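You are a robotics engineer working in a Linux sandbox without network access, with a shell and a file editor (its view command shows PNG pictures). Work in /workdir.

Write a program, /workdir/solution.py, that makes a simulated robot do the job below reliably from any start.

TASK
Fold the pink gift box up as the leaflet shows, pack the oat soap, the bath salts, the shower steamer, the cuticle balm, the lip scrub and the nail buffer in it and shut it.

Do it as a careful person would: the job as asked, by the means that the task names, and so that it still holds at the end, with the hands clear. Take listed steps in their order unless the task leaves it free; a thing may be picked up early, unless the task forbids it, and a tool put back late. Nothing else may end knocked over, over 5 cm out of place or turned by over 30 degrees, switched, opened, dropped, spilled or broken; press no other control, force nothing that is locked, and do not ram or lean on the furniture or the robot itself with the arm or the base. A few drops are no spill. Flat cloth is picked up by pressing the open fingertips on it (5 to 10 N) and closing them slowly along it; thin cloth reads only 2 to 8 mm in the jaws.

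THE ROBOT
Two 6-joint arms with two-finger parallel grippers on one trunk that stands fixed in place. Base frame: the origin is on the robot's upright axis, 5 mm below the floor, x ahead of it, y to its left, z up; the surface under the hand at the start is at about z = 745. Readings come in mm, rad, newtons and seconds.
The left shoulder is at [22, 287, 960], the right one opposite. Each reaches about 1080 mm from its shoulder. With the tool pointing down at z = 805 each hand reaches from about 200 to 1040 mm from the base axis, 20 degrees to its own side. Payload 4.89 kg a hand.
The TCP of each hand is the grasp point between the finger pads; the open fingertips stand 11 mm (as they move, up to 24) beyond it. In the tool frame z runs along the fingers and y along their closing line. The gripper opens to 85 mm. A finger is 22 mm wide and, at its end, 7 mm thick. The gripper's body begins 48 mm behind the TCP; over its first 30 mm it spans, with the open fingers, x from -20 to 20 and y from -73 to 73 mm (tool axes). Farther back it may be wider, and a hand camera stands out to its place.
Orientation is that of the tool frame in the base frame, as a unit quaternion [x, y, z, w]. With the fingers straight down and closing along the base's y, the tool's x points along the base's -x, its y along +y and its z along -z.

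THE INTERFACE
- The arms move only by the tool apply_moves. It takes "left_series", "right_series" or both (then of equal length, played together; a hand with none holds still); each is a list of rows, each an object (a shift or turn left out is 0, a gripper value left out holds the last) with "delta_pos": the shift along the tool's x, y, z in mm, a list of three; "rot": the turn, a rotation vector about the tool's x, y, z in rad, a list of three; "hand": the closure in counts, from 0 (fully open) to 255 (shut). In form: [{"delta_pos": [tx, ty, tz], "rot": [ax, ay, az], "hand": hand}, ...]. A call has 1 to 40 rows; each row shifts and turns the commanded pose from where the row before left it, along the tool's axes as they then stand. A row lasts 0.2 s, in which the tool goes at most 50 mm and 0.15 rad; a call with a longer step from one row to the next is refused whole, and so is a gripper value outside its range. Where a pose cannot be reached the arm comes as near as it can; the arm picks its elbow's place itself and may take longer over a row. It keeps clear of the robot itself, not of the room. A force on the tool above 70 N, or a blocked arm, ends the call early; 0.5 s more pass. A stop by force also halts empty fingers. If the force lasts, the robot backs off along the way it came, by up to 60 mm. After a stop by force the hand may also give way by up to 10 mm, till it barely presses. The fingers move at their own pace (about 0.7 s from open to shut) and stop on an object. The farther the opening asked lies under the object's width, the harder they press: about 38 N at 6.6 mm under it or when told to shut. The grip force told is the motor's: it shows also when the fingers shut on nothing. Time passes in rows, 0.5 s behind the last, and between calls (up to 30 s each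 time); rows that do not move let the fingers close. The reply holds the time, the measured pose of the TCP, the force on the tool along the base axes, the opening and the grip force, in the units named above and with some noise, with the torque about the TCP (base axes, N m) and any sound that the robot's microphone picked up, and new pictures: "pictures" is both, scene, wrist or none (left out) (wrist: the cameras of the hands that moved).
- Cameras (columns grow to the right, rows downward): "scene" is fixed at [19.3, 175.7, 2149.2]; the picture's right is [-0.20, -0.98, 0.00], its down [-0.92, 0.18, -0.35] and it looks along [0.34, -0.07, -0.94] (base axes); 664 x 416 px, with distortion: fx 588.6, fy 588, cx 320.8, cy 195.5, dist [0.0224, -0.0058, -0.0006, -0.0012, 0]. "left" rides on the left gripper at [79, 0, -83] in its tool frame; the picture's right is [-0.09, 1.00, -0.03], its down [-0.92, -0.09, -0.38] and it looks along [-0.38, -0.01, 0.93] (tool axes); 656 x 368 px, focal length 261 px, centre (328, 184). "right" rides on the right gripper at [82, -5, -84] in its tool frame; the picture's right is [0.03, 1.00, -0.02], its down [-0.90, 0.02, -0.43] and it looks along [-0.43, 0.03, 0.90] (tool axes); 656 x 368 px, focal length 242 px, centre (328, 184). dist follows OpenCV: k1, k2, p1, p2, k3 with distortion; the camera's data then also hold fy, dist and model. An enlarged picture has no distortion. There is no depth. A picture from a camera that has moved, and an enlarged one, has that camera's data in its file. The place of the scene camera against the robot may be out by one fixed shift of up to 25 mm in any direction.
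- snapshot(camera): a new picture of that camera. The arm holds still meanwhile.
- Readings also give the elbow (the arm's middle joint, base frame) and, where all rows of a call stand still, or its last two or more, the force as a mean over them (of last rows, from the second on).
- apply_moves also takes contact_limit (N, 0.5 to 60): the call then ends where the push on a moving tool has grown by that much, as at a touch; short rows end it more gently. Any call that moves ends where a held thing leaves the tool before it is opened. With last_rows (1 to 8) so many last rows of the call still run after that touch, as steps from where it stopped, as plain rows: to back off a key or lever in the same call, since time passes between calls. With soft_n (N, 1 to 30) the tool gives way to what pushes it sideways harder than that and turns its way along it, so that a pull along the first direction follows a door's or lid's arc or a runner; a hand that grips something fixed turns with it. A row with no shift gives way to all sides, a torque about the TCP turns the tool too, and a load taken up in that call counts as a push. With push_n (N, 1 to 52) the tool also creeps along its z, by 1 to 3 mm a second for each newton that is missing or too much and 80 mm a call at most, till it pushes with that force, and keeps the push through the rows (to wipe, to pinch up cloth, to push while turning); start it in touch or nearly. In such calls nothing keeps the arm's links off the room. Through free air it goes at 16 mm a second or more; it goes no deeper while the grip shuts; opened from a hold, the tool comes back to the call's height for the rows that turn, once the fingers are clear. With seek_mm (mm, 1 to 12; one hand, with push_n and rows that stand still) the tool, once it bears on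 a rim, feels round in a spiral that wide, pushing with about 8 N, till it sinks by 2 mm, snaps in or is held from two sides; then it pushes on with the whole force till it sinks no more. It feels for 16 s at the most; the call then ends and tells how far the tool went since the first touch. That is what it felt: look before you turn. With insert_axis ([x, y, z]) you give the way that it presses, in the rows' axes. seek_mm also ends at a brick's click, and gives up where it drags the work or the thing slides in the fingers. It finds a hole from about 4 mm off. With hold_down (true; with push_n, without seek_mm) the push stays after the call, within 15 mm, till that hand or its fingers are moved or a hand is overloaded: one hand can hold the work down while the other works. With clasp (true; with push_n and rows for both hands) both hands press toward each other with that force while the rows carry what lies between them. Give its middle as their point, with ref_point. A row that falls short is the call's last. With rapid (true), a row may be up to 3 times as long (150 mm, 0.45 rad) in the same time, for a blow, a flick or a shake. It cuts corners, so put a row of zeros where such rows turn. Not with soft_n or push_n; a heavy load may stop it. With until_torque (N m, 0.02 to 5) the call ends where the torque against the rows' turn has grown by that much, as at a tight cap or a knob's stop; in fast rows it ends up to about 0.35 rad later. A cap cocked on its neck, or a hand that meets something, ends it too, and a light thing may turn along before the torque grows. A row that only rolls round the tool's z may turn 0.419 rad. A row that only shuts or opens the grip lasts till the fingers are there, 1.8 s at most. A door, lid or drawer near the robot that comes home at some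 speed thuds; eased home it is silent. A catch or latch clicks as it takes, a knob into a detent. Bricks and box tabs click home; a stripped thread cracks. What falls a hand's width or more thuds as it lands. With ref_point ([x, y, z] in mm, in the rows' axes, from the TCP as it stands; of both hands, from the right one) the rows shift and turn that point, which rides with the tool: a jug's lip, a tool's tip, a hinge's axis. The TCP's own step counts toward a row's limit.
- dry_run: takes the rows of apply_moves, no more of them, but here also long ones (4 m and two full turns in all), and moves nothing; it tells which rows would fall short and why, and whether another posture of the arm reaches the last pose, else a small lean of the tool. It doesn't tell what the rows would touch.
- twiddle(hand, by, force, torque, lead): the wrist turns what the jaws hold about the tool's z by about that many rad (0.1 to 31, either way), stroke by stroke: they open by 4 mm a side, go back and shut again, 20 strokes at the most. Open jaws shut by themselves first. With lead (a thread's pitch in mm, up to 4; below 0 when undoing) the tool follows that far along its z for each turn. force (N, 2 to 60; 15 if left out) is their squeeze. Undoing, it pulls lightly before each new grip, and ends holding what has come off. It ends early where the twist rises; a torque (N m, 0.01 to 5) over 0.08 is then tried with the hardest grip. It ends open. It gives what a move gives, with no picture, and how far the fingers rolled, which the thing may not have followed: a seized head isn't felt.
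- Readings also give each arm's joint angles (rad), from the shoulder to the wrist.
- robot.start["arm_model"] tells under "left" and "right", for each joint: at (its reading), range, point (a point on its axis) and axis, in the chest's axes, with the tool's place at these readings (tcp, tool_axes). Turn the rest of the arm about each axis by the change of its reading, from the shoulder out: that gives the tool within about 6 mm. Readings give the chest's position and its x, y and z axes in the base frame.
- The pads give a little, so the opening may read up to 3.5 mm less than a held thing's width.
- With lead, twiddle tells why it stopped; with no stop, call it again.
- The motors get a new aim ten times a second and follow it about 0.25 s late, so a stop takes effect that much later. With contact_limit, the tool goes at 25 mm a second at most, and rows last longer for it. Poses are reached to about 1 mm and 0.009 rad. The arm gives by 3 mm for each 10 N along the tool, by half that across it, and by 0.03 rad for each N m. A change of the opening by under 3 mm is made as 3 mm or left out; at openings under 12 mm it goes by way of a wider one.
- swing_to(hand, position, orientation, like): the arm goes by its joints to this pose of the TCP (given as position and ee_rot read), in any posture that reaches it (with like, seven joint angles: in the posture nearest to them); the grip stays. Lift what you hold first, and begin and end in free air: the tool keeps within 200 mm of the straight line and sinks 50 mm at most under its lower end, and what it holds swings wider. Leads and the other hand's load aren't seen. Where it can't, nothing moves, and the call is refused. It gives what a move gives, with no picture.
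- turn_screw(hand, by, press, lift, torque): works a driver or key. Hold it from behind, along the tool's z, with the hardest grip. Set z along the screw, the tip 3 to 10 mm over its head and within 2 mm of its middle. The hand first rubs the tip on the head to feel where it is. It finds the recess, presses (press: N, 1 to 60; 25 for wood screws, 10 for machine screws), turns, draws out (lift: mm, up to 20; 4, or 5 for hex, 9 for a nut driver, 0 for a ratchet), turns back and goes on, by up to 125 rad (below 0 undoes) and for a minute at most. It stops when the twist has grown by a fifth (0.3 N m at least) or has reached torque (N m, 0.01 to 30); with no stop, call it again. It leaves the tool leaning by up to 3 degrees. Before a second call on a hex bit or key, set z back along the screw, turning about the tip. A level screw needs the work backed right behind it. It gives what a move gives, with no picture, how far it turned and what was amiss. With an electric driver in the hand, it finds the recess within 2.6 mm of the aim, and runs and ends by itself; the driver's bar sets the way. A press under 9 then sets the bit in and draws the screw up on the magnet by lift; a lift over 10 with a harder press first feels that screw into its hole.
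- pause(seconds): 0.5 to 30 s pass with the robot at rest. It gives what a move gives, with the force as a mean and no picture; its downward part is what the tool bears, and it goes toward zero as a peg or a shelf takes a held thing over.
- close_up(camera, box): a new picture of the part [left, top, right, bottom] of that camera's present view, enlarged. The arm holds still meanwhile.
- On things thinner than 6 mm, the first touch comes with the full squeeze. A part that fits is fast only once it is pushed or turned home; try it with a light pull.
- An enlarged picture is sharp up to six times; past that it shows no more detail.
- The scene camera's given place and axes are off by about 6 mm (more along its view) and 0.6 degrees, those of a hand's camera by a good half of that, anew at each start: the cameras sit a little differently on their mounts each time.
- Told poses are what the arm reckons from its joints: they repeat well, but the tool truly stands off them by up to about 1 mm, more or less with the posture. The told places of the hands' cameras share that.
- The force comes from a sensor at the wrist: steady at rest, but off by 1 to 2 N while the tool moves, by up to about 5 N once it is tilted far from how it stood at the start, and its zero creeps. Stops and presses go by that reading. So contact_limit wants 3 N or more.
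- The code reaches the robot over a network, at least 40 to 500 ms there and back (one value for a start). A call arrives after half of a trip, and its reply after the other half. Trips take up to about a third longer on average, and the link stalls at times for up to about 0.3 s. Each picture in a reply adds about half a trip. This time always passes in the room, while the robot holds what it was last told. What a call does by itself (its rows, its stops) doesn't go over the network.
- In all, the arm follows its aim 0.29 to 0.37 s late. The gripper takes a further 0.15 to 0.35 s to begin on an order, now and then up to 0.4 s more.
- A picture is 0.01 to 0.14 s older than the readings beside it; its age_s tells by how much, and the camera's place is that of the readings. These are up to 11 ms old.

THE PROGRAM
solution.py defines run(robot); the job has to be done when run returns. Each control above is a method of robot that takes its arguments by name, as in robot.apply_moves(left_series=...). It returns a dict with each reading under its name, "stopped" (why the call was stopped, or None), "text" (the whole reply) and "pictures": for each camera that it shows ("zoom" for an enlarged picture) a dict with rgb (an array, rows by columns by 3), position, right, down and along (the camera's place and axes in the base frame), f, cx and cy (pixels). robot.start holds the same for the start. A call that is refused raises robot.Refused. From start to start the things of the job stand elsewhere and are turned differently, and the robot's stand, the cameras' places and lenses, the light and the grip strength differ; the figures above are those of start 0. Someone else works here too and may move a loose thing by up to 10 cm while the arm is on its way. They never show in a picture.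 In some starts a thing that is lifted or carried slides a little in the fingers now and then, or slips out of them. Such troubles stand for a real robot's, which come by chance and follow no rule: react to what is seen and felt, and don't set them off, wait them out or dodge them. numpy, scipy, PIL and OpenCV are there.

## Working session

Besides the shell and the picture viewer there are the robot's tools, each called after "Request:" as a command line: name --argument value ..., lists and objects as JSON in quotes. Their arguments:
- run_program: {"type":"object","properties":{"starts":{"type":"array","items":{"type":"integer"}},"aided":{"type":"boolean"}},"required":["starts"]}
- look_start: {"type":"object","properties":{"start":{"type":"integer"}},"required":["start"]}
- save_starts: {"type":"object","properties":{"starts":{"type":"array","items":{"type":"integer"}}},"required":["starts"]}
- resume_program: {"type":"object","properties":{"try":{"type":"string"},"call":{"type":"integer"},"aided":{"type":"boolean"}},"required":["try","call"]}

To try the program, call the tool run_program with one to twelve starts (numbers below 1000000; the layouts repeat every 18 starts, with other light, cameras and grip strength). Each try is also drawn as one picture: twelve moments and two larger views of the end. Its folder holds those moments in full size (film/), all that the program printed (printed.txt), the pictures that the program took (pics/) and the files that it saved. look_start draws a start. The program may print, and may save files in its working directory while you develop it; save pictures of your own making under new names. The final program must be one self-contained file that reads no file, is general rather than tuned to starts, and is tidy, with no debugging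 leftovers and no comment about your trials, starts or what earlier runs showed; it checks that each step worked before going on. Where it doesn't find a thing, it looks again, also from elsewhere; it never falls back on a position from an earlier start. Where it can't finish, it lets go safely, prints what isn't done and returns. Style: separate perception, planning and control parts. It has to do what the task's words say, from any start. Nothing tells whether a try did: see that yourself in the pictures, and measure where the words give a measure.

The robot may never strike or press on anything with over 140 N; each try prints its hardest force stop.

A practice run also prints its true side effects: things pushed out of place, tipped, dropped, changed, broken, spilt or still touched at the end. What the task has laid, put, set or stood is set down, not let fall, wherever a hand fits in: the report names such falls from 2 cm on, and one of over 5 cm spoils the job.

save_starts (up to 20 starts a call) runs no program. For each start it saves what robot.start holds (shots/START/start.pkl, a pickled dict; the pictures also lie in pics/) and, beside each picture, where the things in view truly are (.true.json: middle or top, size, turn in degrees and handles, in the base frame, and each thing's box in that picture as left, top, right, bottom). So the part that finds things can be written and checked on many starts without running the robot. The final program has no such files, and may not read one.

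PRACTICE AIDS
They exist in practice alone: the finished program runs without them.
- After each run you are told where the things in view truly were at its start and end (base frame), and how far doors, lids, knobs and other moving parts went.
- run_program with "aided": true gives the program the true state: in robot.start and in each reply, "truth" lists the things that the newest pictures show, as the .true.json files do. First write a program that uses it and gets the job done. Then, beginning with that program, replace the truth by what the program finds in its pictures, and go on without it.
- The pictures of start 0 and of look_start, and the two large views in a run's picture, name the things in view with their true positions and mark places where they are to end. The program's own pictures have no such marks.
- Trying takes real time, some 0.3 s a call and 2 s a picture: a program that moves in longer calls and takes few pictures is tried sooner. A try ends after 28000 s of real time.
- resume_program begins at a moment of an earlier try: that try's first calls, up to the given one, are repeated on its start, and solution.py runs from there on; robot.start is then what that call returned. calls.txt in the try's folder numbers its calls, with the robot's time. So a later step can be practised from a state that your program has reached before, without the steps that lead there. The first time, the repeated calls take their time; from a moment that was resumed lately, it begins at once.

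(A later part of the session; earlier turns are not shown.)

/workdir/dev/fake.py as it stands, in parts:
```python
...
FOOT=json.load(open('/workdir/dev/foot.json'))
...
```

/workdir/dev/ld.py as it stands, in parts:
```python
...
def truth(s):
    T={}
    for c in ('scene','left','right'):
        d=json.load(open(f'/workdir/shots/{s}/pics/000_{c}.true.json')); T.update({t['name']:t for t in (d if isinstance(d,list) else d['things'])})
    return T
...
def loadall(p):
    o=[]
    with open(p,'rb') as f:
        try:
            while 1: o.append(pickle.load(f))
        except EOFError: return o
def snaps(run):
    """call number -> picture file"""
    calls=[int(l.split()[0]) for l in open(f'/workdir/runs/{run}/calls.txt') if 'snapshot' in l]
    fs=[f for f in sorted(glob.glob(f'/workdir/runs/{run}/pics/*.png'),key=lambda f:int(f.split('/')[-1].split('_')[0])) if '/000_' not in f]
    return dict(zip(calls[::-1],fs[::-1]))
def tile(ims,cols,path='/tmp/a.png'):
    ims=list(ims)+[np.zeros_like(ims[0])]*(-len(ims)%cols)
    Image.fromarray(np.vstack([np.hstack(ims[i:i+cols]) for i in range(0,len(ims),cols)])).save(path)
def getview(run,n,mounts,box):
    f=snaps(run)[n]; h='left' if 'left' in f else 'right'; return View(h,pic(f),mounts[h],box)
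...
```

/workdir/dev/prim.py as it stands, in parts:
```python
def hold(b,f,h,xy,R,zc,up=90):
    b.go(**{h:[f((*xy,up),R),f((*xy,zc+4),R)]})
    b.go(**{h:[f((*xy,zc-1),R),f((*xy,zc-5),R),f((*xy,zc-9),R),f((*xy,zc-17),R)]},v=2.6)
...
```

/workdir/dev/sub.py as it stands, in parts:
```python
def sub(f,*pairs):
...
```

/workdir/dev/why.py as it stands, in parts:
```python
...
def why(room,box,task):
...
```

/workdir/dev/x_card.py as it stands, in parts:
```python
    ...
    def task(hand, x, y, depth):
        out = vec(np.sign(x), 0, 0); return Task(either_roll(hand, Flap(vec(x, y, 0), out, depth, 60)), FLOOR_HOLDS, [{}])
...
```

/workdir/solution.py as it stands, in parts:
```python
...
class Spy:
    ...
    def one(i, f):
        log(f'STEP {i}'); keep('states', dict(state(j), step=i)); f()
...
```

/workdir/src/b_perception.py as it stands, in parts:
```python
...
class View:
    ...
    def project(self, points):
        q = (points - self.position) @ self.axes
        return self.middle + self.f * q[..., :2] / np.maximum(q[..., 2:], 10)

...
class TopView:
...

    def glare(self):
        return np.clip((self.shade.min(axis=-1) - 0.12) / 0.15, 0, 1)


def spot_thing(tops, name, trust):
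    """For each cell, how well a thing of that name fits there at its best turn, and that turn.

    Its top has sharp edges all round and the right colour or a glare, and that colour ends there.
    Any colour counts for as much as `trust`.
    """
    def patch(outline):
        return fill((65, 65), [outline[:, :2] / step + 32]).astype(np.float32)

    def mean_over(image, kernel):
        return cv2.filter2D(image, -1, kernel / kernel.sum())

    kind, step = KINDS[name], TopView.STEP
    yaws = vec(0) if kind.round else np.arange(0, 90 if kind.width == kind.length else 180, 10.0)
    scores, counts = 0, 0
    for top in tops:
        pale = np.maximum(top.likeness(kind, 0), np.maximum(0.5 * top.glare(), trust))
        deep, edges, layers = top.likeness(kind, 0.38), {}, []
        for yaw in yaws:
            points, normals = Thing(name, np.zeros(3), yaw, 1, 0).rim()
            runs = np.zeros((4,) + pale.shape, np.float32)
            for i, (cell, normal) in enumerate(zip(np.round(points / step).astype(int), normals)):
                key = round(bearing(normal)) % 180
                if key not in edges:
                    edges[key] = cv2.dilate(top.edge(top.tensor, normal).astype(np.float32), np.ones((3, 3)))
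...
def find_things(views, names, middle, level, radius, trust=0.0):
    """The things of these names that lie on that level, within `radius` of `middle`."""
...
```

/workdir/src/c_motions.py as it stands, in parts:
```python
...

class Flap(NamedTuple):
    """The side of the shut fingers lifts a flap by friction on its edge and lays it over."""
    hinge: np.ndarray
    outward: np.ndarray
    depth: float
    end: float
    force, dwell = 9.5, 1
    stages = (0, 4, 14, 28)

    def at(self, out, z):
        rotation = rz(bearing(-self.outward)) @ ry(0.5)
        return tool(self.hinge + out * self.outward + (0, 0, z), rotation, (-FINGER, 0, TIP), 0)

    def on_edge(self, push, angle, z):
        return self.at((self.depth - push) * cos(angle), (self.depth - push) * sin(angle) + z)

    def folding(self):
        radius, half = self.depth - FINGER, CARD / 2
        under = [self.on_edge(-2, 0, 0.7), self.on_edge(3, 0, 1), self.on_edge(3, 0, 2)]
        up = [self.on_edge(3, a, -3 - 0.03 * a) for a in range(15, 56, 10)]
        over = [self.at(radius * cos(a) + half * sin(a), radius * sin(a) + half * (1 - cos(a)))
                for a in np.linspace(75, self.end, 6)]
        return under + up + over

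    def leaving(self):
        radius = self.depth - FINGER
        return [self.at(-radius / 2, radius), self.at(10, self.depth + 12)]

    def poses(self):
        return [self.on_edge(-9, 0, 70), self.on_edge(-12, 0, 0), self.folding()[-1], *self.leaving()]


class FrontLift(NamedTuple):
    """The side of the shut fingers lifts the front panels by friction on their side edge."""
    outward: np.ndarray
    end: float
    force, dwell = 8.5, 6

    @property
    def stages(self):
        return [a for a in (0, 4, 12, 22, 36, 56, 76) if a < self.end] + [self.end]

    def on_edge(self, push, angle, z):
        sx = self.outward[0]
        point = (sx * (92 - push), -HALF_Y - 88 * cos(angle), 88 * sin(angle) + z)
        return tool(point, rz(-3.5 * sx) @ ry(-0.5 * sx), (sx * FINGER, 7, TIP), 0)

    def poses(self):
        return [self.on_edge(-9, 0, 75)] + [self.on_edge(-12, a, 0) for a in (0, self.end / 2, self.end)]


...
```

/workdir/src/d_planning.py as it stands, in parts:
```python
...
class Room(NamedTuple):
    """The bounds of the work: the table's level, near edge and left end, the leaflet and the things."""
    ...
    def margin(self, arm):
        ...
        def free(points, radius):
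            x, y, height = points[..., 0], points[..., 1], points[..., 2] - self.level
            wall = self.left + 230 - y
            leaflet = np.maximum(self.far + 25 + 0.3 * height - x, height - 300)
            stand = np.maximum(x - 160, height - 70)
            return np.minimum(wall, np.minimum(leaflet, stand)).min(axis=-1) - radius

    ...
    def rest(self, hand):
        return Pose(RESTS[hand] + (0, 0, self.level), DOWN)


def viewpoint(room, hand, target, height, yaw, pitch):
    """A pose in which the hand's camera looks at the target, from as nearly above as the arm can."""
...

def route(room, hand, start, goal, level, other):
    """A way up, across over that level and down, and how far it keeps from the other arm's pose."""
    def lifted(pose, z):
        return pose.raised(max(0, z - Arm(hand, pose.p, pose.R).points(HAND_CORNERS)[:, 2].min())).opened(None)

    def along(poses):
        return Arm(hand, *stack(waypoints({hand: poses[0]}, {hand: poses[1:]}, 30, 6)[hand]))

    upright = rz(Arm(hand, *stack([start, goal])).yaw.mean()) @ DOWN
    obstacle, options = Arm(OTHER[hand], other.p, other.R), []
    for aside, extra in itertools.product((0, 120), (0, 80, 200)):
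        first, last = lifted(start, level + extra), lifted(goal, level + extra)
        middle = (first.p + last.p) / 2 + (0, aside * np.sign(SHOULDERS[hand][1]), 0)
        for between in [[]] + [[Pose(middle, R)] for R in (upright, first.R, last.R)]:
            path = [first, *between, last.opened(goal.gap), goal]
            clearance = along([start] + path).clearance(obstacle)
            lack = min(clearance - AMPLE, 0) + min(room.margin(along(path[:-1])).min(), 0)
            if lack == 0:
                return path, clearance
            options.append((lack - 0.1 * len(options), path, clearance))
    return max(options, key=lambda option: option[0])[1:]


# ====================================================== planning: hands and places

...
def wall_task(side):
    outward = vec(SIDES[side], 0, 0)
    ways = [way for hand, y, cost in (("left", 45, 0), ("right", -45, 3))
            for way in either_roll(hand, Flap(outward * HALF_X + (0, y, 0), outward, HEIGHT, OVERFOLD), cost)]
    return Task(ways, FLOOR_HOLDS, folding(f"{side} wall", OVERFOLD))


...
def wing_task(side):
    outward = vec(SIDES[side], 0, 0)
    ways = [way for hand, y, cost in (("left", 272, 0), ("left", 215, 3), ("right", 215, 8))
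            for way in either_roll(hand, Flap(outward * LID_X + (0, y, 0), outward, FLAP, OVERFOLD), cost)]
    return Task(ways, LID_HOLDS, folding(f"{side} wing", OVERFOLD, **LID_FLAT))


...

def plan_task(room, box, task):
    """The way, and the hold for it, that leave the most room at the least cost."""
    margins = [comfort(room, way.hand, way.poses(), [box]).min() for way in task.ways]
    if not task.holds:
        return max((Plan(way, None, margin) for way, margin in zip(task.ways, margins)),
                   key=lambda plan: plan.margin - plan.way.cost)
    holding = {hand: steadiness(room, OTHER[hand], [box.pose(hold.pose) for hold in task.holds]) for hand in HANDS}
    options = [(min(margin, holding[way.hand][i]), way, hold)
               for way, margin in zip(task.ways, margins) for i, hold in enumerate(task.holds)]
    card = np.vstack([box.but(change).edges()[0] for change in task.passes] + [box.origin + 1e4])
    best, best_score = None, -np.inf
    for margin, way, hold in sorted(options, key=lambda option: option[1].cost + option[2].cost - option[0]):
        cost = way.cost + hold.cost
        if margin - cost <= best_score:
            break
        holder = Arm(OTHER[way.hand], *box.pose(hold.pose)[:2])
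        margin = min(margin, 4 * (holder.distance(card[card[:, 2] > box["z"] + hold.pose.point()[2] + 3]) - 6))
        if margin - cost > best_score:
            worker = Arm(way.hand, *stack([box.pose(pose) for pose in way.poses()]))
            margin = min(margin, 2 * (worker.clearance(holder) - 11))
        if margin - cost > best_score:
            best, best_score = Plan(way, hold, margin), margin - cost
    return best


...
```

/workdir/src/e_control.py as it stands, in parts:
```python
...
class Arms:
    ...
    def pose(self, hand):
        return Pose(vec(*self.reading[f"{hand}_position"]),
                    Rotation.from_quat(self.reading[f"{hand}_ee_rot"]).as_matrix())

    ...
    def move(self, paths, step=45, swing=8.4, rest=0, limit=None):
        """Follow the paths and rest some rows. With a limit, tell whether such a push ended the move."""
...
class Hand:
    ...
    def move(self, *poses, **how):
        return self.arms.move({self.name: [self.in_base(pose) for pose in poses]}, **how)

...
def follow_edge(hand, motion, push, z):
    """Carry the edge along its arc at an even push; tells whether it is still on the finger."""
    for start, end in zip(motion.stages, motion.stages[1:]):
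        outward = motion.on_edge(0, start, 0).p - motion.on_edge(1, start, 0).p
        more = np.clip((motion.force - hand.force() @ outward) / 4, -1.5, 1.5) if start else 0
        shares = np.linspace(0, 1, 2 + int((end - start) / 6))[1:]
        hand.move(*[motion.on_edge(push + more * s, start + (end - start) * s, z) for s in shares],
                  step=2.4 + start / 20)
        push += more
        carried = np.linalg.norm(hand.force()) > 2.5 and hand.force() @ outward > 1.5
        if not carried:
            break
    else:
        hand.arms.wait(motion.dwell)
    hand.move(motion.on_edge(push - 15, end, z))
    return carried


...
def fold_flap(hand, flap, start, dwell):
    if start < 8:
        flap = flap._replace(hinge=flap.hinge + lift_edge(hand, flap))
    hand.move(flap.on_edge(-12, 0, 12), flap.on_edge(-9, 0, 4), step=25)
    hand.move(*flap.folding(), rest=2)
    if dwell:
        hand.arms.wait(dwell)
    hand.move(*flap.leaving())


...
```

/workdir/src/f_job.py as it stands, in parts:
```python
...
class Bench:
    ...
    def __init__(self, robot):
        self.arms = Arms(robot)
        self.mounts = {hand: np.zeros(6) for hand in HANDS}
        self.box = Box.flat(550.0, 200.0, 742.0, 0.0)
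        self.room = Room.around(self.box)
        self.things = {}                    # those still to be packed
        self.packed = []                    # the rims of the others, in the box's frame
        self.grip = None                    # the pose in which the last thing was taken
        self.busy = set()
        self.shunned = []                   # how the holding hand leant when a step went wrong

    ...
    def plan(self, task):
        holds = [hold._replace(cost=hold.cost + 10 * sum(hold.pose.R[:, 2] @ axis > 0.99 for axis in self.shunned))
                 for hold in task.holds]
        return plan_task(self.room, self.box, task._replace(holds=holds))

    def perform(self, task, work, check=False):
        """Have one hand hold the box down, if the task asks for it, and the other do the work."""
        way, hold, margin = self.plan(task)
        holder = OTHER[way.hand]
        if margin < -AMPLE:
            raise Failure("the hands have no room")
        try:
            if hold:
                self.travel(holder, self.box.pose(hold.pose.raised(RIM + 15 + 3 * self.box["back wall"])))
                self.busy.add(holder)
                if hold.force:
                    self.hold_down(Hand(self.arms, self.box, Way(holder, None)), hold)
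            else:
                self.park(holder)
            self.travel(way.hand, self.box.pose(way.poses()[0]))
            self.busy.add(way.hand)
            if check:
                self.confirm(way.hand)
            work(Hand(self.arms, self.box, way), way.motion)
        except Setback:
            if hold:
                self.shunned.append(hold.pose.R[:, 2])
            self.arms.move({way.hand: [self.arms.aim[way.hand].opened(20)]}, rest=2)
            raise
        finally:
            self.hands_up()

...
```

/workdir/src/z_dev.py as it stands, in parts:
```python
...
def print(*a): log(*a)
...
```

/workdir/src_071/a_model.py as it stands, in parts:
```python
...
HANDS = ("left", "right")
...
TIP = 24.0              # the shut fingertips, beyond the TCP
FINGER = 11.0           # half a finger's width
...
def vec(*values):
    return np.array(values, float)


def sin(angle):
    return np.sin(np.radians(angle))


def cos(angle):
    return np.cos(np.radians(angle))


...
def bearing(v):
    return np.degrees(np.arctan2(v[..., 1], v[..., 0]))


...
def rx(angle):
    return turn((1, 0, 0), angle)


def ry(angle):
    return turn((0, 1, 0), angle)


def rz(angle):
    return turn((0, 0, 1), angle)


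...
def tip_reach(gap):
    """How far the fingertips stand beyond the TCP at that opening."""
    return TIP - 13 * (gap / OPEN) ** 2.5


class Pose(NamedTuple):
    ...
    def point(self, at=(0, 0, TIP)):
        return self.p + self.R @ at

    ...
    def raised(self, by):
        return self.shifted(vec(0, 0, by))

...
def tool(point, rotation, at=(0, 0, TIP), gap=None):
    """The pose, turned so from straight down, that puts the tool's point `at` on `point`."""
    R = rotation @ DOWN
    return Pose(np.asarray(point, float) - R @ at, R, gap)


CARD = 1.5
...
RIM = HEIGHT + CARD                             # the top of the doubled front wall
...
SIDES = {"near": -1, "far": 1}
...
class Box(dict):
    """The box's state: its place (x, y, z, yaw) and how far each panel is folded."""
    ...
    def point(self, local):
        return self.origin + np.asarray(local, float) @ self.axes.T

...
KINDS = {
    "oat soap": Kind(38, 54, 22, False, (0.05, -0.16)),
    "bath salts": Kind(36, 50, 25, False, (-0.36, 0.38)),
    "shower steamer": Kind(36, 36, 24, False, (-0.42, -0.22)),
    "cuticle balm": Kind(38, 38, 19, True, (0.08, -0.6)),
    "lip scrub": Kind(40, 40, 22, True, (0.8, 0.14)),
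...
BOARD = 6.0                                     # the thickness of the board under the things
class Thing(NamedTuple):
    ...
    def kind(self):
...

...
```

View /tmp/a.png

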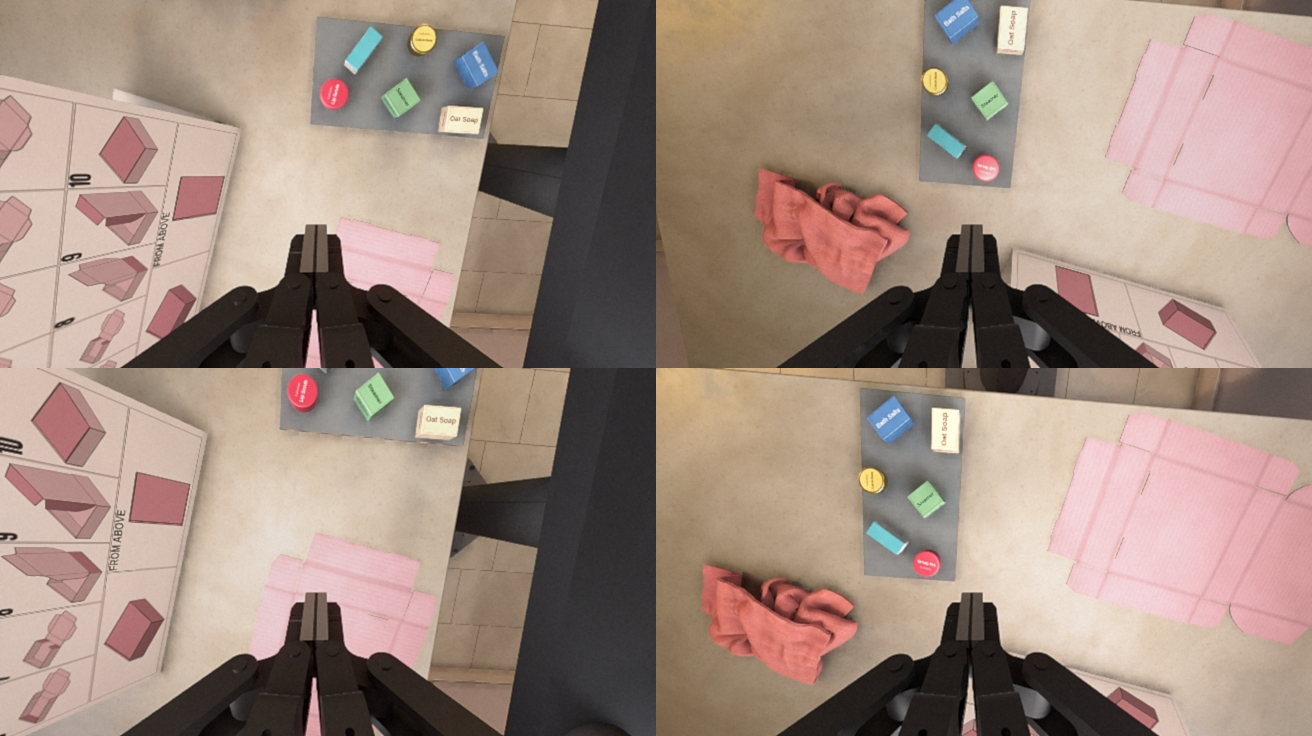

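```bash
cd /workdir && cp -r src src_077 && python3 - <<'E'
exec(open('dev/sub.py').read())
sub('c', ('class Flap(NamedTuple):', 'class FrontLift'), '''class Flap(NamedTuple):
    """The side of one finger lifts a flap's edge a little by friction, the other finger steps in lower
    and lifts it on. Then the shut fingers get under the flap and lay it over."""
    hinge: np.ndarray
    outward: np.ndarray
    depth: float
    end: float
    force, dwell, enough = 6.2, 1, 28
    stages = (0, 5.5, 7, 9, 17, 28)

    def on_edge(self, push, angle, z):
        gap, half, sense = 20, 17, np.sign(-self.outward[0] * self.hinge[1]) or 1
        roll, yaw = np.interp(angle, (5.5, 7), (1, -6)), np.interp(angle, (7, 9), (4, -4))
        out = (self.depth - push) * cos(angle) + half * abs(sin(yaw))
        z += (self.depth - push) * sin(angle) + half * sin(roll)
        rotation = rz(bearing(-self.outward) + sense * yaw) @ rx(sense * roll) @ ry(1.2)
        return tool(self.hinge + out * self.outward + (0, 0, z), rotation, (-FINGER, 0, tip_reach(gap)), gap)

    def at(self, out, z):
        return tool(self.hinge + out * self.outward + (0, 0, z), rz(bearing(-self.outward)), (-FINGER, 0, TIP), 0)

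    def nearing(self):
        return [self.at(self.depth + 12, 12), self.at(self.depth + 9, 4)]

    def folding(self):
        edge, radius, half = self.depth - 3, self.depth - FINGER, CARD / 2
        under = [self.at(edge + 5, 0.7), self.at(edge, 1), self.at(edge, 2)]
        up = [self.at(edge * cos(a), edge * sin(a) - 3 - 0.03 * a) for a in range(15, 56, 10)]
        over = [self.at(radius * cos(a) + half * sin(a), radius * sin(a) + half * (1 - cos(a)))
                for a in np.linspace(75, self.end, 6)]
        return under + up + over

    def leaving(self):
        radius = self.depth - FINGER
        return [self.at(-radius / 2, radius), self.at(10, self.depth + 12)]

    def poses(self):
        return [self.on_edge(-9, 0, 70), self.on_edge(-12, 0, 0), self.on_edge(0, self.enough, 0),
                self.folding()[-1], *self.leaving()]


class FrontLift''',
'''    @property
    def stages(self):
''','''    @property
    def enough(self):
        return self.end - 20

    @property
    def stages(self):
''')
E
cat dev/sub.py; sed -n '/^class FrontLift/,/^class Fork/p' src/c_motions.py; cat dev/things_eval.py
```

```text
def sub(f,*pairs):
    import glob
    p=glob.glob(f'/workdir/src/{f}_*.py')[0]; s=open(p).read()
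    for a,b in zip(pairs[::2],pairs[1::2]):
        if isinstance(a,tuple):
            i=s.index(a[0]); j=s.index(a[1],i+1) if a[1] else len(s); s=s[:i]+b+s[j:]
        else:
            assert a in s,a; s=s.replace(a,b)
    open(p,'w').write(s)
class FrontLiftclass FrontLift(NamedTuple):
    """The side of the shut fingers lifts the front panels by friction on their side edge."""
    outward: np.ndarray
    end: float
    force, dwell = 8.5, 6

    @property
    def enough(self):
        return self.end - 20

    @property
    def stages(self):
        return [a for a in (0, 4, 12, 22, 36, 56, 76) if a < self.end] + [self.end]

    def on_edge(self, push, angle, z):
        sx = self.outward[0]
        point = (sx * (92 - push), -HALF_Y - 88 * cos(angle), 88 * sin(angle) + z)
        return tool(point, rz(-3.5 * sx) @ ry(-0.5 * sx), (sx * FINGER, 7, TIP), 0)

    def poses(self):
        return [self.on_edge(-9, 0, 75)] + [self.on_edge(-12, a, 0) for a in (0, self.end / 2, self.end)]


class Fork(NamedTuple):
exec(open('/workdir/dev/ld.py').read())
for s in map(int,sys.argv[1:]):
    r=f'064_start{s}'; st=loadall(f'runs/{r}/states.pkl')[-1]; box=Box(st['box']); T=truth(s)
    S=[n for n in sorted(snaps(r)) if n>=23]
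    for a,b in zip(S[::2],S[1::2]):
        views=[getview(r,n,st['mounts'],box) for n in (a,b)]
        t=time.time()
        F=find_things(views,list(KINDS),box.origin+(40,-400,0),box['z']+BOARD,330,0.15)
        print(s,a,' '.join(f"{k.split()[1]}:{t.score:.2f}"+(f"{e.round().astype(int).tolist()}" if k in T and abs(e:=t.top[:2]-T[k]['centre'][:2]).max()>3.5 else '') for k,t in F.items()),f'{time.time()-t:.1f}s')
```

```bash
cd /workdir && python3 - <<'E'
exec(open('dev/sub.py').read())
sub('c','class FrontLiftclass','class')
sub('e', 'tells whether it is still on the finger."""', 'tells whether it stayed on the finger far enough."""',
 '2 + int((end - start) / 6))[1:]', '2 + max(1, int((end - start) / 6)))[1:]',
 '    return carried\n', '    return carried or start >= motion.enough\n',
 'hand.move(flap.on_edge(-12, 0, 12), flap.on_edge(-9, 0, 4), step=25)', 'hand.move(*flap.nearing(), step=25, rest=1)')
sub('d', '(("left", 272, 0), ("left", 215, 3), ("right", 215, 8))', '(("left", 270, 0), ("left", 222, 3), ("right", 222, 8))',
 '''def plan_task(room, box, task):''', '''def shunning(task, failed):
    """The task, with those ways and leans of the holding hand made dearer that were part of failed plans."""
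    def same_way(a, b):
        return a.hand == b.hand and all(map(np.allclose, a.poses()[0][:2], b.poses()[0][:2]))

    def same_lean(a, b):
        return b is not None and a.pose.R[:, 2] @ b.pose.R[:, 2] > 0.99

    def dearer(options, same, others):
        return [option._replace(cost=option.cost + 10 * sum(same(option, other) for other in others))
                for option in options]

    return task._replace(ways=dearer(task.ways, same_way, [plan.way for plan in failed]),
                         holds=dearer(task.holds, same_lean, [plan.hold for plan in failed]))


def plan_task(room, box, task):''')
sub('f', 'self.shunned = []                   # how the holding hand leant when a step went wrong', 'self.failed = []                    # the plans that went wrong',
 ('        holds = [hold._replace(cost=hold.cost + 10', '\n    def perform'), '        return plan_task(self.room, self.box, shunning(task, self.failed))\n',
 '        way, hold, margin = self.plan(task)\n', '        way, hold, margin = plan = self.plan(task)\n',
 '''            if hold:
                self.shunned.append(hold.pose.R[:, 2])
''', '            self.failed.append(plan)\n')
E
cat > dev/things_eval.py <<'E'
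exec(open('/workdir/dev/ld.py').read())
import os
runs=sorted(sum((glob.glob(f'runs/{p}_*') for p in sys.argv[1:]),[]))
seen=set()
for r in runs:
    r=r[5:]; s=int(r.split('start')[1])
    if s in seen: continue
    seen.add(s)
    S=[x for x in loadall(f'runs/{r}/states.pkl') if x['n']>=25]
    if not S: continue
    st=S[0]; box=Box(st['box']); T=truth(s%18)
    if 23 not in snaps(r): continue
    views=[getview(r,n,st['mounts'],box) for n in (23,25)]
    F=find_things(views,list(KINDS),box.origin-(0,350,0),box['z']+BOARD,240,0.001)
    print(s,' '.join(f"{k.split()[1]}:{t.score:.2f}"+(f"{e.round().astype(int).tolist()}" if bad else '') for k,t in F.items() if (bad:=k in T and abs(e:=t.top[:2]-T[k]['centre'][:2]).max()>4.5) or t.score<0.42 or 'soap' in k),*[f'-{k.split()[1]}' for k in KINDS if k not in F],end=' | ',flush=True)
E
time python3 dev/things_eval.py 064 067 071 072 076
```

```text
100 soap:0.62 buffer:0.33 | 101 soap:0.45 salts:0.38 | 104 soap:0.75 | 105 soap:0.49 scrub:0.38 buffer:0.31 | 106 salts:0.27[23, -2] -soap | 107 soap:0.49 balm:0.25 | 108  -soap -salts | 109 soap:0.67 | 111  -soap | 112 salts:0.40[21, -60] soap:0.21[-18, 62] -balm -buffer | 19 soap:0.49 | 20 soap:0.61 | 21  -soap | 22 soap:0.59 buffer:0.47[5, -2] | 23 soap:0.51 | 25 soap:0.45 | 26 soap:0.73 | 28 soap:0.76 | 29 soap:0.48 | 30 soap:0.59 salts:0.39 steamer:0.39 | 31 soap:0.69 | 33 soap:0.42 scrub:0.36 | 38 soap:0.59 | 44 soap:0.68 | 47 soap:0.72 | 48 soap:0.72 steamer:0.37 | 50 soap:0.73 | 52 soap:0.59 | 53 soap:0.78 | 67  -soap | 1998 soap:0.31 | 2001 soap:0.57 | 2004 soap:0.62 | 2005 soap:0.49 | 2006 soap:0.67 -buffer | 2007 soap:0.75 | 2009 soap:0.66 | 2010 soap:0.73 steamer:0.36 | 2011  -soap | 2012 soap:0.60 steamer:0.35 | 2015 soap:0.75 | 2027 soap:0.71 | 
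real	1m47.626s
user	1m46.637s
sys	0m0.800s
```

```bash
cd /workdir && python3 - <<'E'
exec(open('dev/sub.py').read())
sub('b', ('    def glare(self):','\n\ndef spot_thing'), '''    def glare(self, kind):
        """Strong light washes a top's colour out; the paler the kind, the likelier it is to be that one."""
        return np.clip((self.shade.min(axis=-1) - 0.06) / 0.1, 0, 1) * np.clip(0.17 / np.linalg.norm(kind.colour), 0.5, 1)
''', 'np.maximum(0.5 * top.glare(), trust)', 'np.maximum(top.glare(kind), trust)')
E
time python3 dev/things_eval.py 064 067 071 072 076; grep -v TXT runs/076_start2009/log.txt | cut -c1-150 | sed -n 4,30p; cat dev/why.py dev/fakeall.sh
```

```text
100 soap:0.81 buffer:0.33 | 101 soap:0.76 salts:0.38 | 104 soap:0.82 | 105 soap:0.80 scrub:0.39 buffer:0.31 | 106 soap:0.35[16, -1] salts:0.27[23, -2] | 107 soap:0.66 balm:0.33 | 108 soap:0.28[224, 204] -salts | 109 soap:0.68 | 111 soap:0.34[64, 290] | 112 soap:0.74 salts:0.34 -balm -buffer | 19 soap:0.61 | 20 soap:0.78 | 21 soap:0.37[65, 291] | 22 soap:0.81 buffer:0.47[5, -2] | 23 soap:0.78 | 25 soap:0.63 | 26 soap:0.79 | 28 soap:0.78 | 29 soap:0.75 | 30 soap:0.81 steamer:0.40 salts:0.39 | 31 soap:0.78 | 33 soap:0.78 scrub:0.38 | 38 soap:0.80 | 44 soap:0.68 | 47 soap:0.72 | 48 soap:0.78 steamer:0.37 | 50 soap:0.78 | 52 soap:0.78 | 53 soap:0.82 | 67  -soap | 1998 soap:0.64 | 2001 soap:0.59 | 2004 soap:0.77 | 2005 soap:0.67 | 2006 soap:0.75 -buffer | 2007 soap:0.79 | 2009 soap:0.69 | 2010 soap:0.78 steamer:0.36 | 2011 soap:0.20[71, 345] | 2012 soap:0.79 steamer:0.38 | 2015 soap:0.75 | 2027 soap:0.74 | 25@50   things balm:0.75[3,2] soap:0.66[1,0] buffer:0.62[1,1] steamer:0.60[0,1] salts:0.59[-1,1] scrub:0.55[0,1]
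25@50 survey at[420,267,-2] err[-0.2,-0.8,0.2] z733.5 [420.0, 267.0, 734.0] {'left': array([-0.1, -0.4, -0. ,  1.4, -4.6, -1.9]), 'right': array([-0.3
25@50 done: find the blank and the things
25@50 STEP 1
25@50 Flap right m-10 hold[ 35. -10.] to90/20 cam-90
28@66   touch left -0.1
30@69   press [-3. -0. 33.]
32@72 setback: the right hand has no free way
35@78 look 267 0.98 at[420,266,-2] err[-0.6,-1.1,-0.1]
35@78 Flap right flip m-12 hold[-7. 58.] to45/20 cam-135
38@90   touch left -0.0
40@92   press [-3.  3. 34.]
42@95 setback: the right hand has no free way
44@98 look 269 0.99 at[420,266,-2] err[-0.5,-0.7,-0.1]
44@98 Flap right m-10 hold[ 35. -10.] to90/20 cam-90
47@110   touch left -0.0
50@114   press [-0. -1. 30.]
52@116 setback: the right hand has no free way
54@120 look 269 0.99 at[420,266,-2] err[-0.6,-0.8,-0.1]
54@120 Flap right m-24 hold[-41.  -6.] to45/35 cam-135
54@120 not done, because the hands have no room: fold the side walls up; turn the front ears in; fold the front wall over the ears; turn the back ears
__name__='x'; exec(open('/workdir/dev/fake.py').read())
def why(room,box,task):
    print(' box',[round(box[k]) for k in PLACE],'spacing',room.spacing(box))
    for way in task.ways:
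        W=Arm(way.hand,*stack([box.pose(p) for p in way.poses()])); m=room.margin(W)
        o=f"  {way.hand}{' f'*way.flipped} c{way.cost:.0f} room{m.min():.0f}@{m.argmin()} slack{W.slack.min():.0f}"
        if task.holds and m.min()>-40:
            H=comfort(room,OTHER[way.hand],[h.pose for h in task.holds],[box])[0]
            C=np.array([W.clearance(Arm(OTHER[way.hand],*box.pose(h.pose)[:2])) if x>0 else -99 for h,x in zip(task.holds,H)])
            o+=f" holds ok {(H>0).sum()} best clear {C.max():.0f}"
        print(o)
P=FJob.perform
def perform(s,task,work,check=False):
    p=plan_task(s.room,s.box,task)
    if p.margin<0: print(type(p.way.motion).__name__,p.margin); why(s.room,s.box,task)
    P(s,task,work,check)
FJob.perform=perform
for n in map(int,sys.argv[1:]):
    print('layout',n); j=FJob(n)
    try:
        for name,f in j.steps()[1:]: f()
    except Failure as e: print('FAIL',e)
cd /workdir; (python3 dev/fake.py 0 1 2 3 4 5 6 7 8 > /tmp/o1 2>&1 &  python3 dev/fake.py 9 10 11 12 13 14 15 16 17 > /tmp/o2 2>&1; wait); cat /tmp/o1 /tmp/o2 | uniq | sed -E 's/(Flap|Fork|Pinch|FrontLift|Roll|Shut):([lr]f?)(20|1[0-9]) /\2 /g; s/[a-z]+(6[5-9]|7[0-9])\/0 //g; s/Pinch\[/[/g'
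real	1m51.913s
user	1m50.221s
sys	0m1.924s
```

```bash
cd /workdir && python3 - <<'E'
exec(open('dev/sub.py').read())
sub('b', ('        return np.clip((self.shade.min(axis=-1) - 0.06)','\n\ndef spot_thing'), '''        bright = np.clip((self.shade.min(axis=-1) - 0.06) / 0.1, 0, 1)
        white = np.clip((0.08 + self.shade[..., 1] - self.shade[..., 0]) / 0.04, 0, 1)
        return bright * white * np.clip(0.17 / np.linalg.norm(kind.colour), 0.5, 1)
''')
E
python3 dev/things_eval.py 064 067 071 072 076 > /tmp/e.txt & cd /workdir; cat dev/fake.py; cat > /tmp/w.py <<'E'
import sys; sys.argv=sys.argv[:1]
exec(open('/workdir/dev/why.py').read())
st=loadall('runs/076_start2009/states.pkl')[1]; room=Room(*st['room']); box=Box(st['box'])
print(room[:4])
for side in SIDES:
    t=wall_task(side); print(side,plan_task(room,box,t).margin); why(room,box,t)
E
python3 /tmp/w.py; wait; cat /tmp/e.txt
```

```text
exec(open('/workdir/dev/ld.py').read())
PLACE=('x','y','yaw'); V='-v' in sys.argv
class FakeRobot:
    Refused=KeyError
    def __init__(s,n): s.start=start(n)
class FArms(Arms):
    job=None; worst={}; rows=0
    def move(s,paths,step=45,swing=8.4,rest=0,limit=None):
        tr=waypoints(s.aim,paths,step,swing); s.rows+=len(next(iter(tr.values())))+3+rest
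        for h,t in tr.items():
            a=Arm(h,*stack(t)); o=s.aim[OTHER[h]]
            for k,v in (('room',s.job.room.margin(a).min()),('clear',a.clearance(Arm(OTHER[h],o.p,o.R)) if len(tr)==1 else 99)):
                s.worst[k]=min(s.worst.get(k,99),v)
                if V and v<3:
                    O=Arm(OTHER[h],o.p,o.R); As=[Arm(h,q.p,q.R) for q in t]
                    i=int(np.argmin([s.job.room.margin(x) if k=='room' else x.clearance(O) for x in As])); x=As[i]
                    D=np.linalg.norm(x.balls[:,None]-O.balls,axis=-1)
                    s.job.out.append(f"  {k} {v:.0f} {h} row{i}/{len(t)} p{x.p.round()} yaw{x.yaw:.0f} slack{x.slack:.0f} other{o.p.round()} limbs{D.min()-100:.0f}{np.unravel_index(D.argmin(),D.shape)[0]},{np.unravel_index(D.argmin(),D.shape)[1]} hh{x.distance(O.points(HAND_EDGES)):.0f} hb{x.distance(O.balls[1:])-50:.0f} bh{O.distance(x.balls[1:])-50:.0f}")
        for h,t in tr.items(): s.aim[h]=t[-1]
        return False
class FJob(Job):
    def __init__(s,n):
        Job.__init__(s,FakeRobot(n)); s.arms=FArms(FakeRobot(n)); s.arms.job=s; s.arms.clicks=1; s.out=[]
        s.box=tbox(n); T=truth(n)
        s.things={k:Thing(k,vec(*T[k]['centre'][:2],T[k]['foot_top_z'][1]),T[k]['yaw']+90,1,1) for k in KINDS if k in T}
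        s.room=Room.around(s.box)._replace(things=np.array([t.top for t in s.things.values()]))
        s.room=s.room._replace(far=max(s.room.far,FOOT[n%18]-35),near=json.load(open('/workdir/dev/edge.json'))[n%18])
        for h in HANDS: s.arms.aim[h]=s.room.rest(h)
    def inspect(s,y=0,**k):
        s.park('right')
        s.travel('left',viewpoint(s.room,'left',s.box.point((0,y,0)),350,s.box['yaw'],20))
    def confirm(s,h,**k): pass
    def look_for(s,n): pass
    def hold_down(s,hand,hold):
        hand.move(hold.pose)
        if hold.pose.point()[1] > HALF_Y: s.box = s.box.but(LID_FLAT)
    def perform(s,task,work,check=False):
        p=plan_task(s.room,s.box,task); place=getattr(work,'keywords',{}).get('place')
        def w(hand,m):
            hand.move(*m.poses())
            if isinstance(m,Push): s.box=s.box.but({'x':s.box['x']+m.distance})
            if place: hand.box=place; hand.move(*m.poses()[::-1])
        Job.perform(s,task,w,check)
        W=s.arms.worst; t=f"{type(p.way.motion).__name__}{'' if not place else [round(place[k]-s.box[k]) for k in PLACE]}:{p.way.hand[0]}{'f'*p.way.flipped}{p.margin:.0f}"
        if V and p.hold: t+=f" hold{np.round(p.hold.pose.point()[:2]).tolist()} to{bearing(-p.hold.pose.R[:,2]):.0f}/{np.degrees(np.arccos(-p.hold.pose.R[2,2])):.0f} cam{bearing(p.hold.pose.R[:,0]):.0f}"
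        if min(W.values())<min(p.margin-3,5): t+=f"(r{W['room']:.0f} c{W['clear']:.0f})"
        s.out.append(t); W.clear()
    def pack_thing(s,name):
        t=s.transfer(name); s.out.append(f"{name.split()[1]}{t.score:.0f}/{np.degrees(np.arccos(-t.put.R[2,2])):.0f}")
        s.park('left'); s.travel('right',t.pick.raised(34),OVER_WALLS); s.grip=t.pick; s.carry_in(Hand(s.arms,BASE,Way('right',None)),t.put)
        th=s.things[name]; s.things[name]=th._replace(top=s.box.point(next_slot(s.packed,th)+(0,0,22)),yaw=s.box['yaw'])
FOOT=json.load(open('/workdir/dev/foot.json'))
if __name__=='__main__':
  for n in [int(a) for a in sys.argv[1:] if a!='-v'] or range(18):
    t=time.time(); j=FJob(n)
    try:
        for name,f in j.steps()[1:]: f()
    except Failure as e: j.out.append(f'FAIL {e}')
    print(n,('\n' if V else ' ').join(j.out).replace(', ',','),f'{time.time()-t:.0f}s rows={j.arms.rows}',flush=True)
(np.float64(734.3326965104416), (np.float64(303.5760289080091), 0), np.float64(574.4330730097727), np.float64(628.8055883765057))
near -0.06380669929345117
 box [424, 268, -2] spacing [ 0.   0.  15.3  inf]
  left c0 room-585@1 slack-58
  left f c4 room-585@1 slack-58
  right c3 room38@1 slack213 holds ok 625 best clear 7
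  right f c7 room36@1 slack213 holds ok 625 best clear 11
far -17.801724184698855
 box [424, 268, -2] spacing [ 0.   0.  15.3  inf]
  left c4 room-279@2 slack-28
  left f c0 room-22@1 slack182 holds ok 601 best clear 68
  right c7 room-65@1 slack84
  right f c3 room-18@1 slack84 holds ok 625 best clear 67
100 soap:0.67 buffer:0.33 | 101 soap:0.76 salts:0.38 | 104 soap:0.82 | 105 soap:0.80 scrub:0.37 buffer:0.31 | 106 soap:0.35[16, -1] salts:0.27[23, -2] | 107 soap:0.66 balm:0.33 | 108  -soap -salts | 109 soap:0.68 | 111  -soap | 112 soap:0.74 salts:0.34 -balm -buffer | 19 soap:0.61 | 20 soap:0.78 scrub:0.40 | 21  -soap | 22 soap:0.81 buffer:0.47[5, -2] | 23 soap:0.78 | 25 soap:0.63 | 26 soap:0.79 | 28 soap:0.78 | 29 soap:0.75 | 30 soap:0.81 steamer:0.40 salts:0.39 scrub:0.38 | 31 soap:0.78 | 33 soap:0.78 scrub:0.32 | 38 soap:0.80 scrub:0.40 | 44 soap:0.68 | 47 soap:0.72 | 48 soap:0.78 steamer:0.37 | 50 soap:0.78 | 52 soap:0.77 | 53 soap:0.78 | 67  -soap | 1998 soap:0.64 | 2001 soap:0.59 | 2004 soap:0.77 | 2005 soap:0.67 | 2006 soap:0.75 -buffer | 2007 soap:0.78 scrub:0.41 | 2009 soap:0.69 | 2010 soap:0.75 steamer:0.36 | 2011  -soap | 2012 soap:0.78 steamer:0.38 | 2015 soap:0.75 | 2027 soap:0.74 | 
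```

View /workdir/runs/076_start2009/film.png

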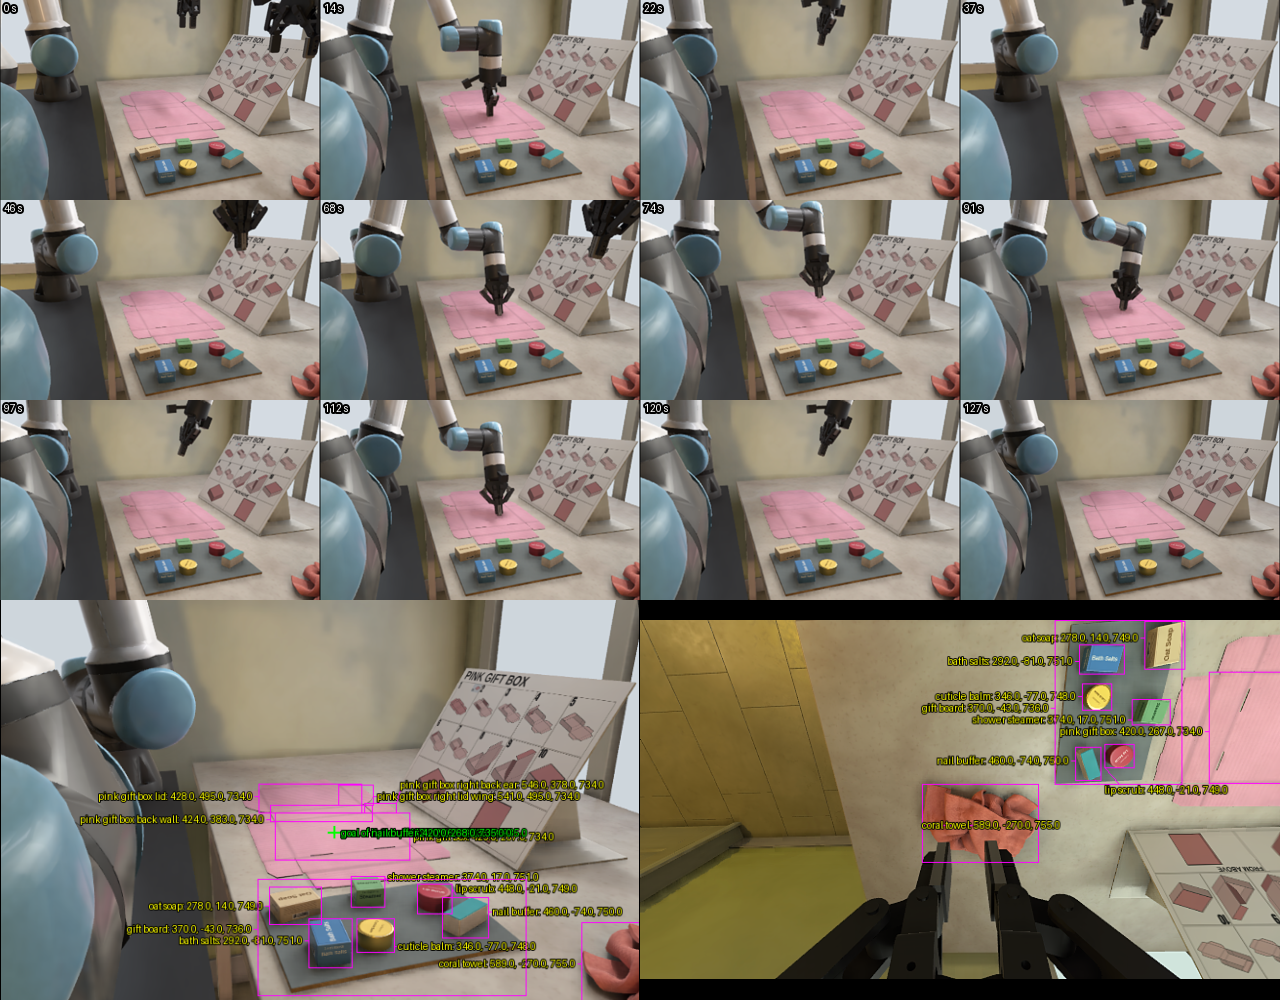

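```bash
cd /workdir && python3 - <<'E'
exec(open('dev/sub.py').read())
sub('b', 'white = np.clip((0.08 + self.shade[..., 1] - self.shade[..., 0]) / 0.04, 0, 1)', 'too_red = np.clip((self.shade[..., 0] - self.shade[..., 1] - max(kind.colour[0], 0.05)) / 0.04, 0, 1)',
 'bright * white *', 'bright * (1 - too_red) *')
E
cat > /tmp/w.py <<'E'
import sys; sys.argv=sys.argv[:1]
exec(open('/workdir/dev/why.py').read())
print(truth(11)['gift box leaflet'], FOOT[11])
run='076_start2009'
st=[s for s in loadall(f'runs/{run}/states.pkl') if s['step']==1][0]; room=Room(*st['room']); box=Box(st['box'])
print(room[:4])
for side in SIDES:
    t=wall_task(side); print(side,plan_task(room,box,t).margin); why(room,box,t)
p=plan_task(room,box,wall_task('far')); print(p.way.hand,p.way.flipped)
for h in HANDS:
  for w in wall_task('far').ways:
    if w.hand!=h: continue
    p=plan_task(room,box,wall_task('far')._replace(ways=[w]))
    if p: print(h,w.flipped,p.margin,route(room,h,room.rest(h),box.pose(w.poses()[0]),room.level+RIM+25,box.pose(p.hold.pose))[1])
S=snaps(run); ims=[]
for n in sorted(S)[1:7:2]+[23]:
    v=getview(run,n,st['mounts'],box); im=v.rgb.astype(np.uint8).copy()
    for sl,c in ((0.3,(255,0,0)),(0.5,(0,160,0)),(0.7,(0,0,255))):
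        for y in (248-210,248+210):
            for hh in range(0,265,24):
                q=v.project(vec(FOOT[11]+sl*hh,y,734+hh)); cv2.circle(im,tuple(q.astype(int).tolist()),2,c,-1)
    ims.append(im)
tile(ims,2)
E
python3 /tmp/w.py
```

```text
{'name': 'gift box leaflet', 'centre': [712.0, 248.0, 866.0], 'size': [420.0, 193.0, 265.0], 'yaw': -90.0, 'tilt': 0, 'foot_top_z': [733.0, 998.0], 'box': [386, 160, 656, 368]} 620.0
(np.float64(733.5), (np.float64(209.12394877978596), np.float64(0.010000000000000342)), np.float64(577.7981874954498), np.float64(626.8621963985152))
near -3.6141646774345126
 box [420, 267, -2] spacing [  7.1   0.  104.1   8.5]
  left c0 room-615@1 slack-61
  left f c4 room-615@1 slack-61
  right c3 room38@1 slack216 holds ok 626 best clear 5
  right f c7 room36@1 slack216 holds ok 626 best clear 9
far -10.646166156325648
 box [420, 267, -2] spacing [  7.1   0.  104.1   8.5]
  left c4 room-288@2 slack-29
  left f c0 room-15@1 slack178 holds ok 607 best clear 68
  right c7 room-58@1 slack88
  right f c3 room-11@1 slack88 holds ok 626 best clear 67
right True
left False -287.5776391600269 -50.0
left True -14.585458462073348 69.86407100156138
right False -58.09044561395183 67.28692780480266
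right True -10.646166156325648 69.86407100156144
```

View /tmp/a.png

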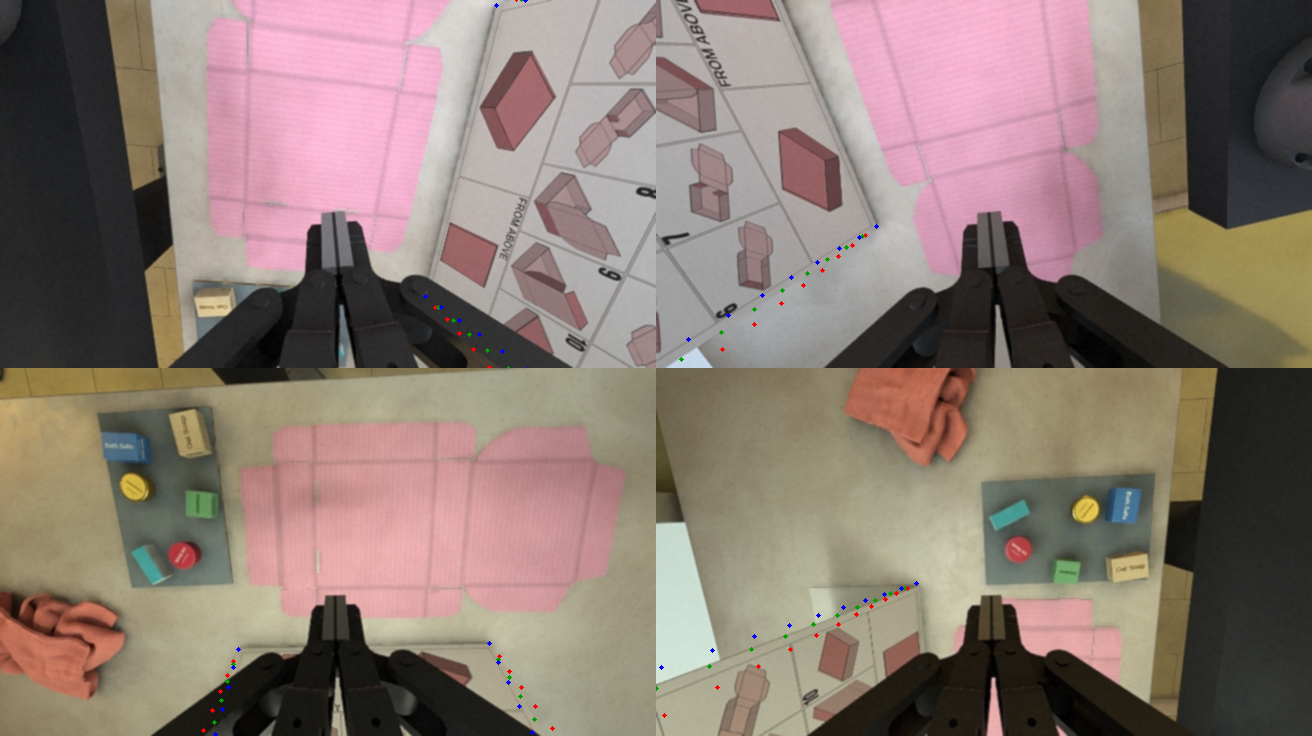

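```bash
cd /workdir && python3 - <<'E'
exec(open('dev/sub.py').read())
sub('d', 'self.far + 25 + 0.3 * height', 'self.far + 25 + 0.45 * height')
E
cat > /tmp/w.py <<'E'
import sys; sys.argv=sys.argv[:1]
exec(open('/workdir/dev/why.py').read())
run='076_start2009'
st=[s for s in loadall(f'runs/{run}/states.pkl') if s['step']==1][0]; room=Room(*st['room']); box=Box(st['box'])
p=plan_task(room,box,wall_task('far')); print(p.way.hand,p.way.flipped,p.margin,p.hold.pose.point())
src=open('src/d_planning.py').read(); src=src[src.index('def route'):src.index('# ====================================================== planning: hands')]
exec(src.replace('            if lack == 0:','            print(aside,extra,len(between),round(clearance),round(lack),end="; ")\n            if lack == 0:'))
for s in (viewpoint(room,'right',box.origin+(0,-420,0),380,0,12),room.rest('right')):
    print('\n',route(room,'right',s,box.pose(p.way.poses()[0]),room.level+RIM+25,box.pose(p.hold.pose))[1])
E
python3 /tmp/w.py; sed -n 28,36p runs/076_start2009/calls.txt; grep -E "^3[0-2]@" runs/076_start2009/log.txt | cut -c1-260 | uniq | head -8
```

```text
right True 0.9968703084246044 [ 0.  29.3  5.5]
0 0 0 91 0; 
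 90.83487257501739
0 0 0 91 0; 
 90.8348725750174
28 66.2 s apply_moves
29 67.7 s apply_moves
30 68.7 s apply_moves
31 70.7 s apply_moves
32 72.2 s apply_moves
33 74.3 s apply_moves
34 77.8 s apply_moves
35 77.9 s snapshot
36 84.7 s apply_moves
30@69   press [-3. -0. 33.]
32@72 setback: the right hand has no free way
```

```bash
cd /workdir && cat > /tmp/w.py <<'E'
import sys; sys.argv=sys.argv[:1]
exec(open('/workdir/dev/ld.py').read().replace('/src/','/src_077/'))
run='076_start2009'
st=[s for s in loadall(f'runs/{run}/states.pkl') if s['step']==1][0]; room=Room(*st['room']); box=Box(st['box'])
src=open('src/d_planning.py').read(); src=src[src.index('def route'):src.index('# ====================================================== planning: hands')]
exec(src.replace('            if lack == 0:','            print(aside,extra,len(between),round(clearance),round(lack),end="; ")\n            if lack == 0:'))
for side in SIDES:
  p=plan_task(room,box,wall_task(side)); print(side,p.way.hand,p.way.flipped,p.margin,p.hold.pose.point())
  if side=='near':
    print('\n',route(room,'right',room.rest('right'),box.pose(p.way.poses()[0]),room.level+RIM+25,box.pose(p.hold.pose.raised(-10)))[1])
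E
python3 /tmp/w.py
```

```text
near right False -9.541558461564506 [ 35.  -10.3   5.3]
0 0 0 -7 -27; 0 0 1 -7 -27; 0 0 1 -7 -27; 0 0 1 -7 -27; 0 80 0 -32 -52; 0 80 1 -32 -52; 0 80 1 -32 -52; 0 80 1 -32 -52; 0 200 0 -37 -57; 0 200 1 -37 -57; 0 200 1 -37 -57; 0 200 1 -37 -57; 120 0 0 -7 -27; 120 0 1 -7 -27; 120 0 1 -7 -27; 120 0 1 -7 -27; 120 80 0 -32 -52; 120 80 1 -32 -52; 120 80 1 -32 -52; 120 80 1 -32 -52; 120 200 0 -37 -57; 120 200 1 -37 -57; 120 200 1 -37 -57; 120 200 1 -37 -57; 
 -6.917662546516965
far left True -13.766616833934336 [0.  5.7 5.5]
```

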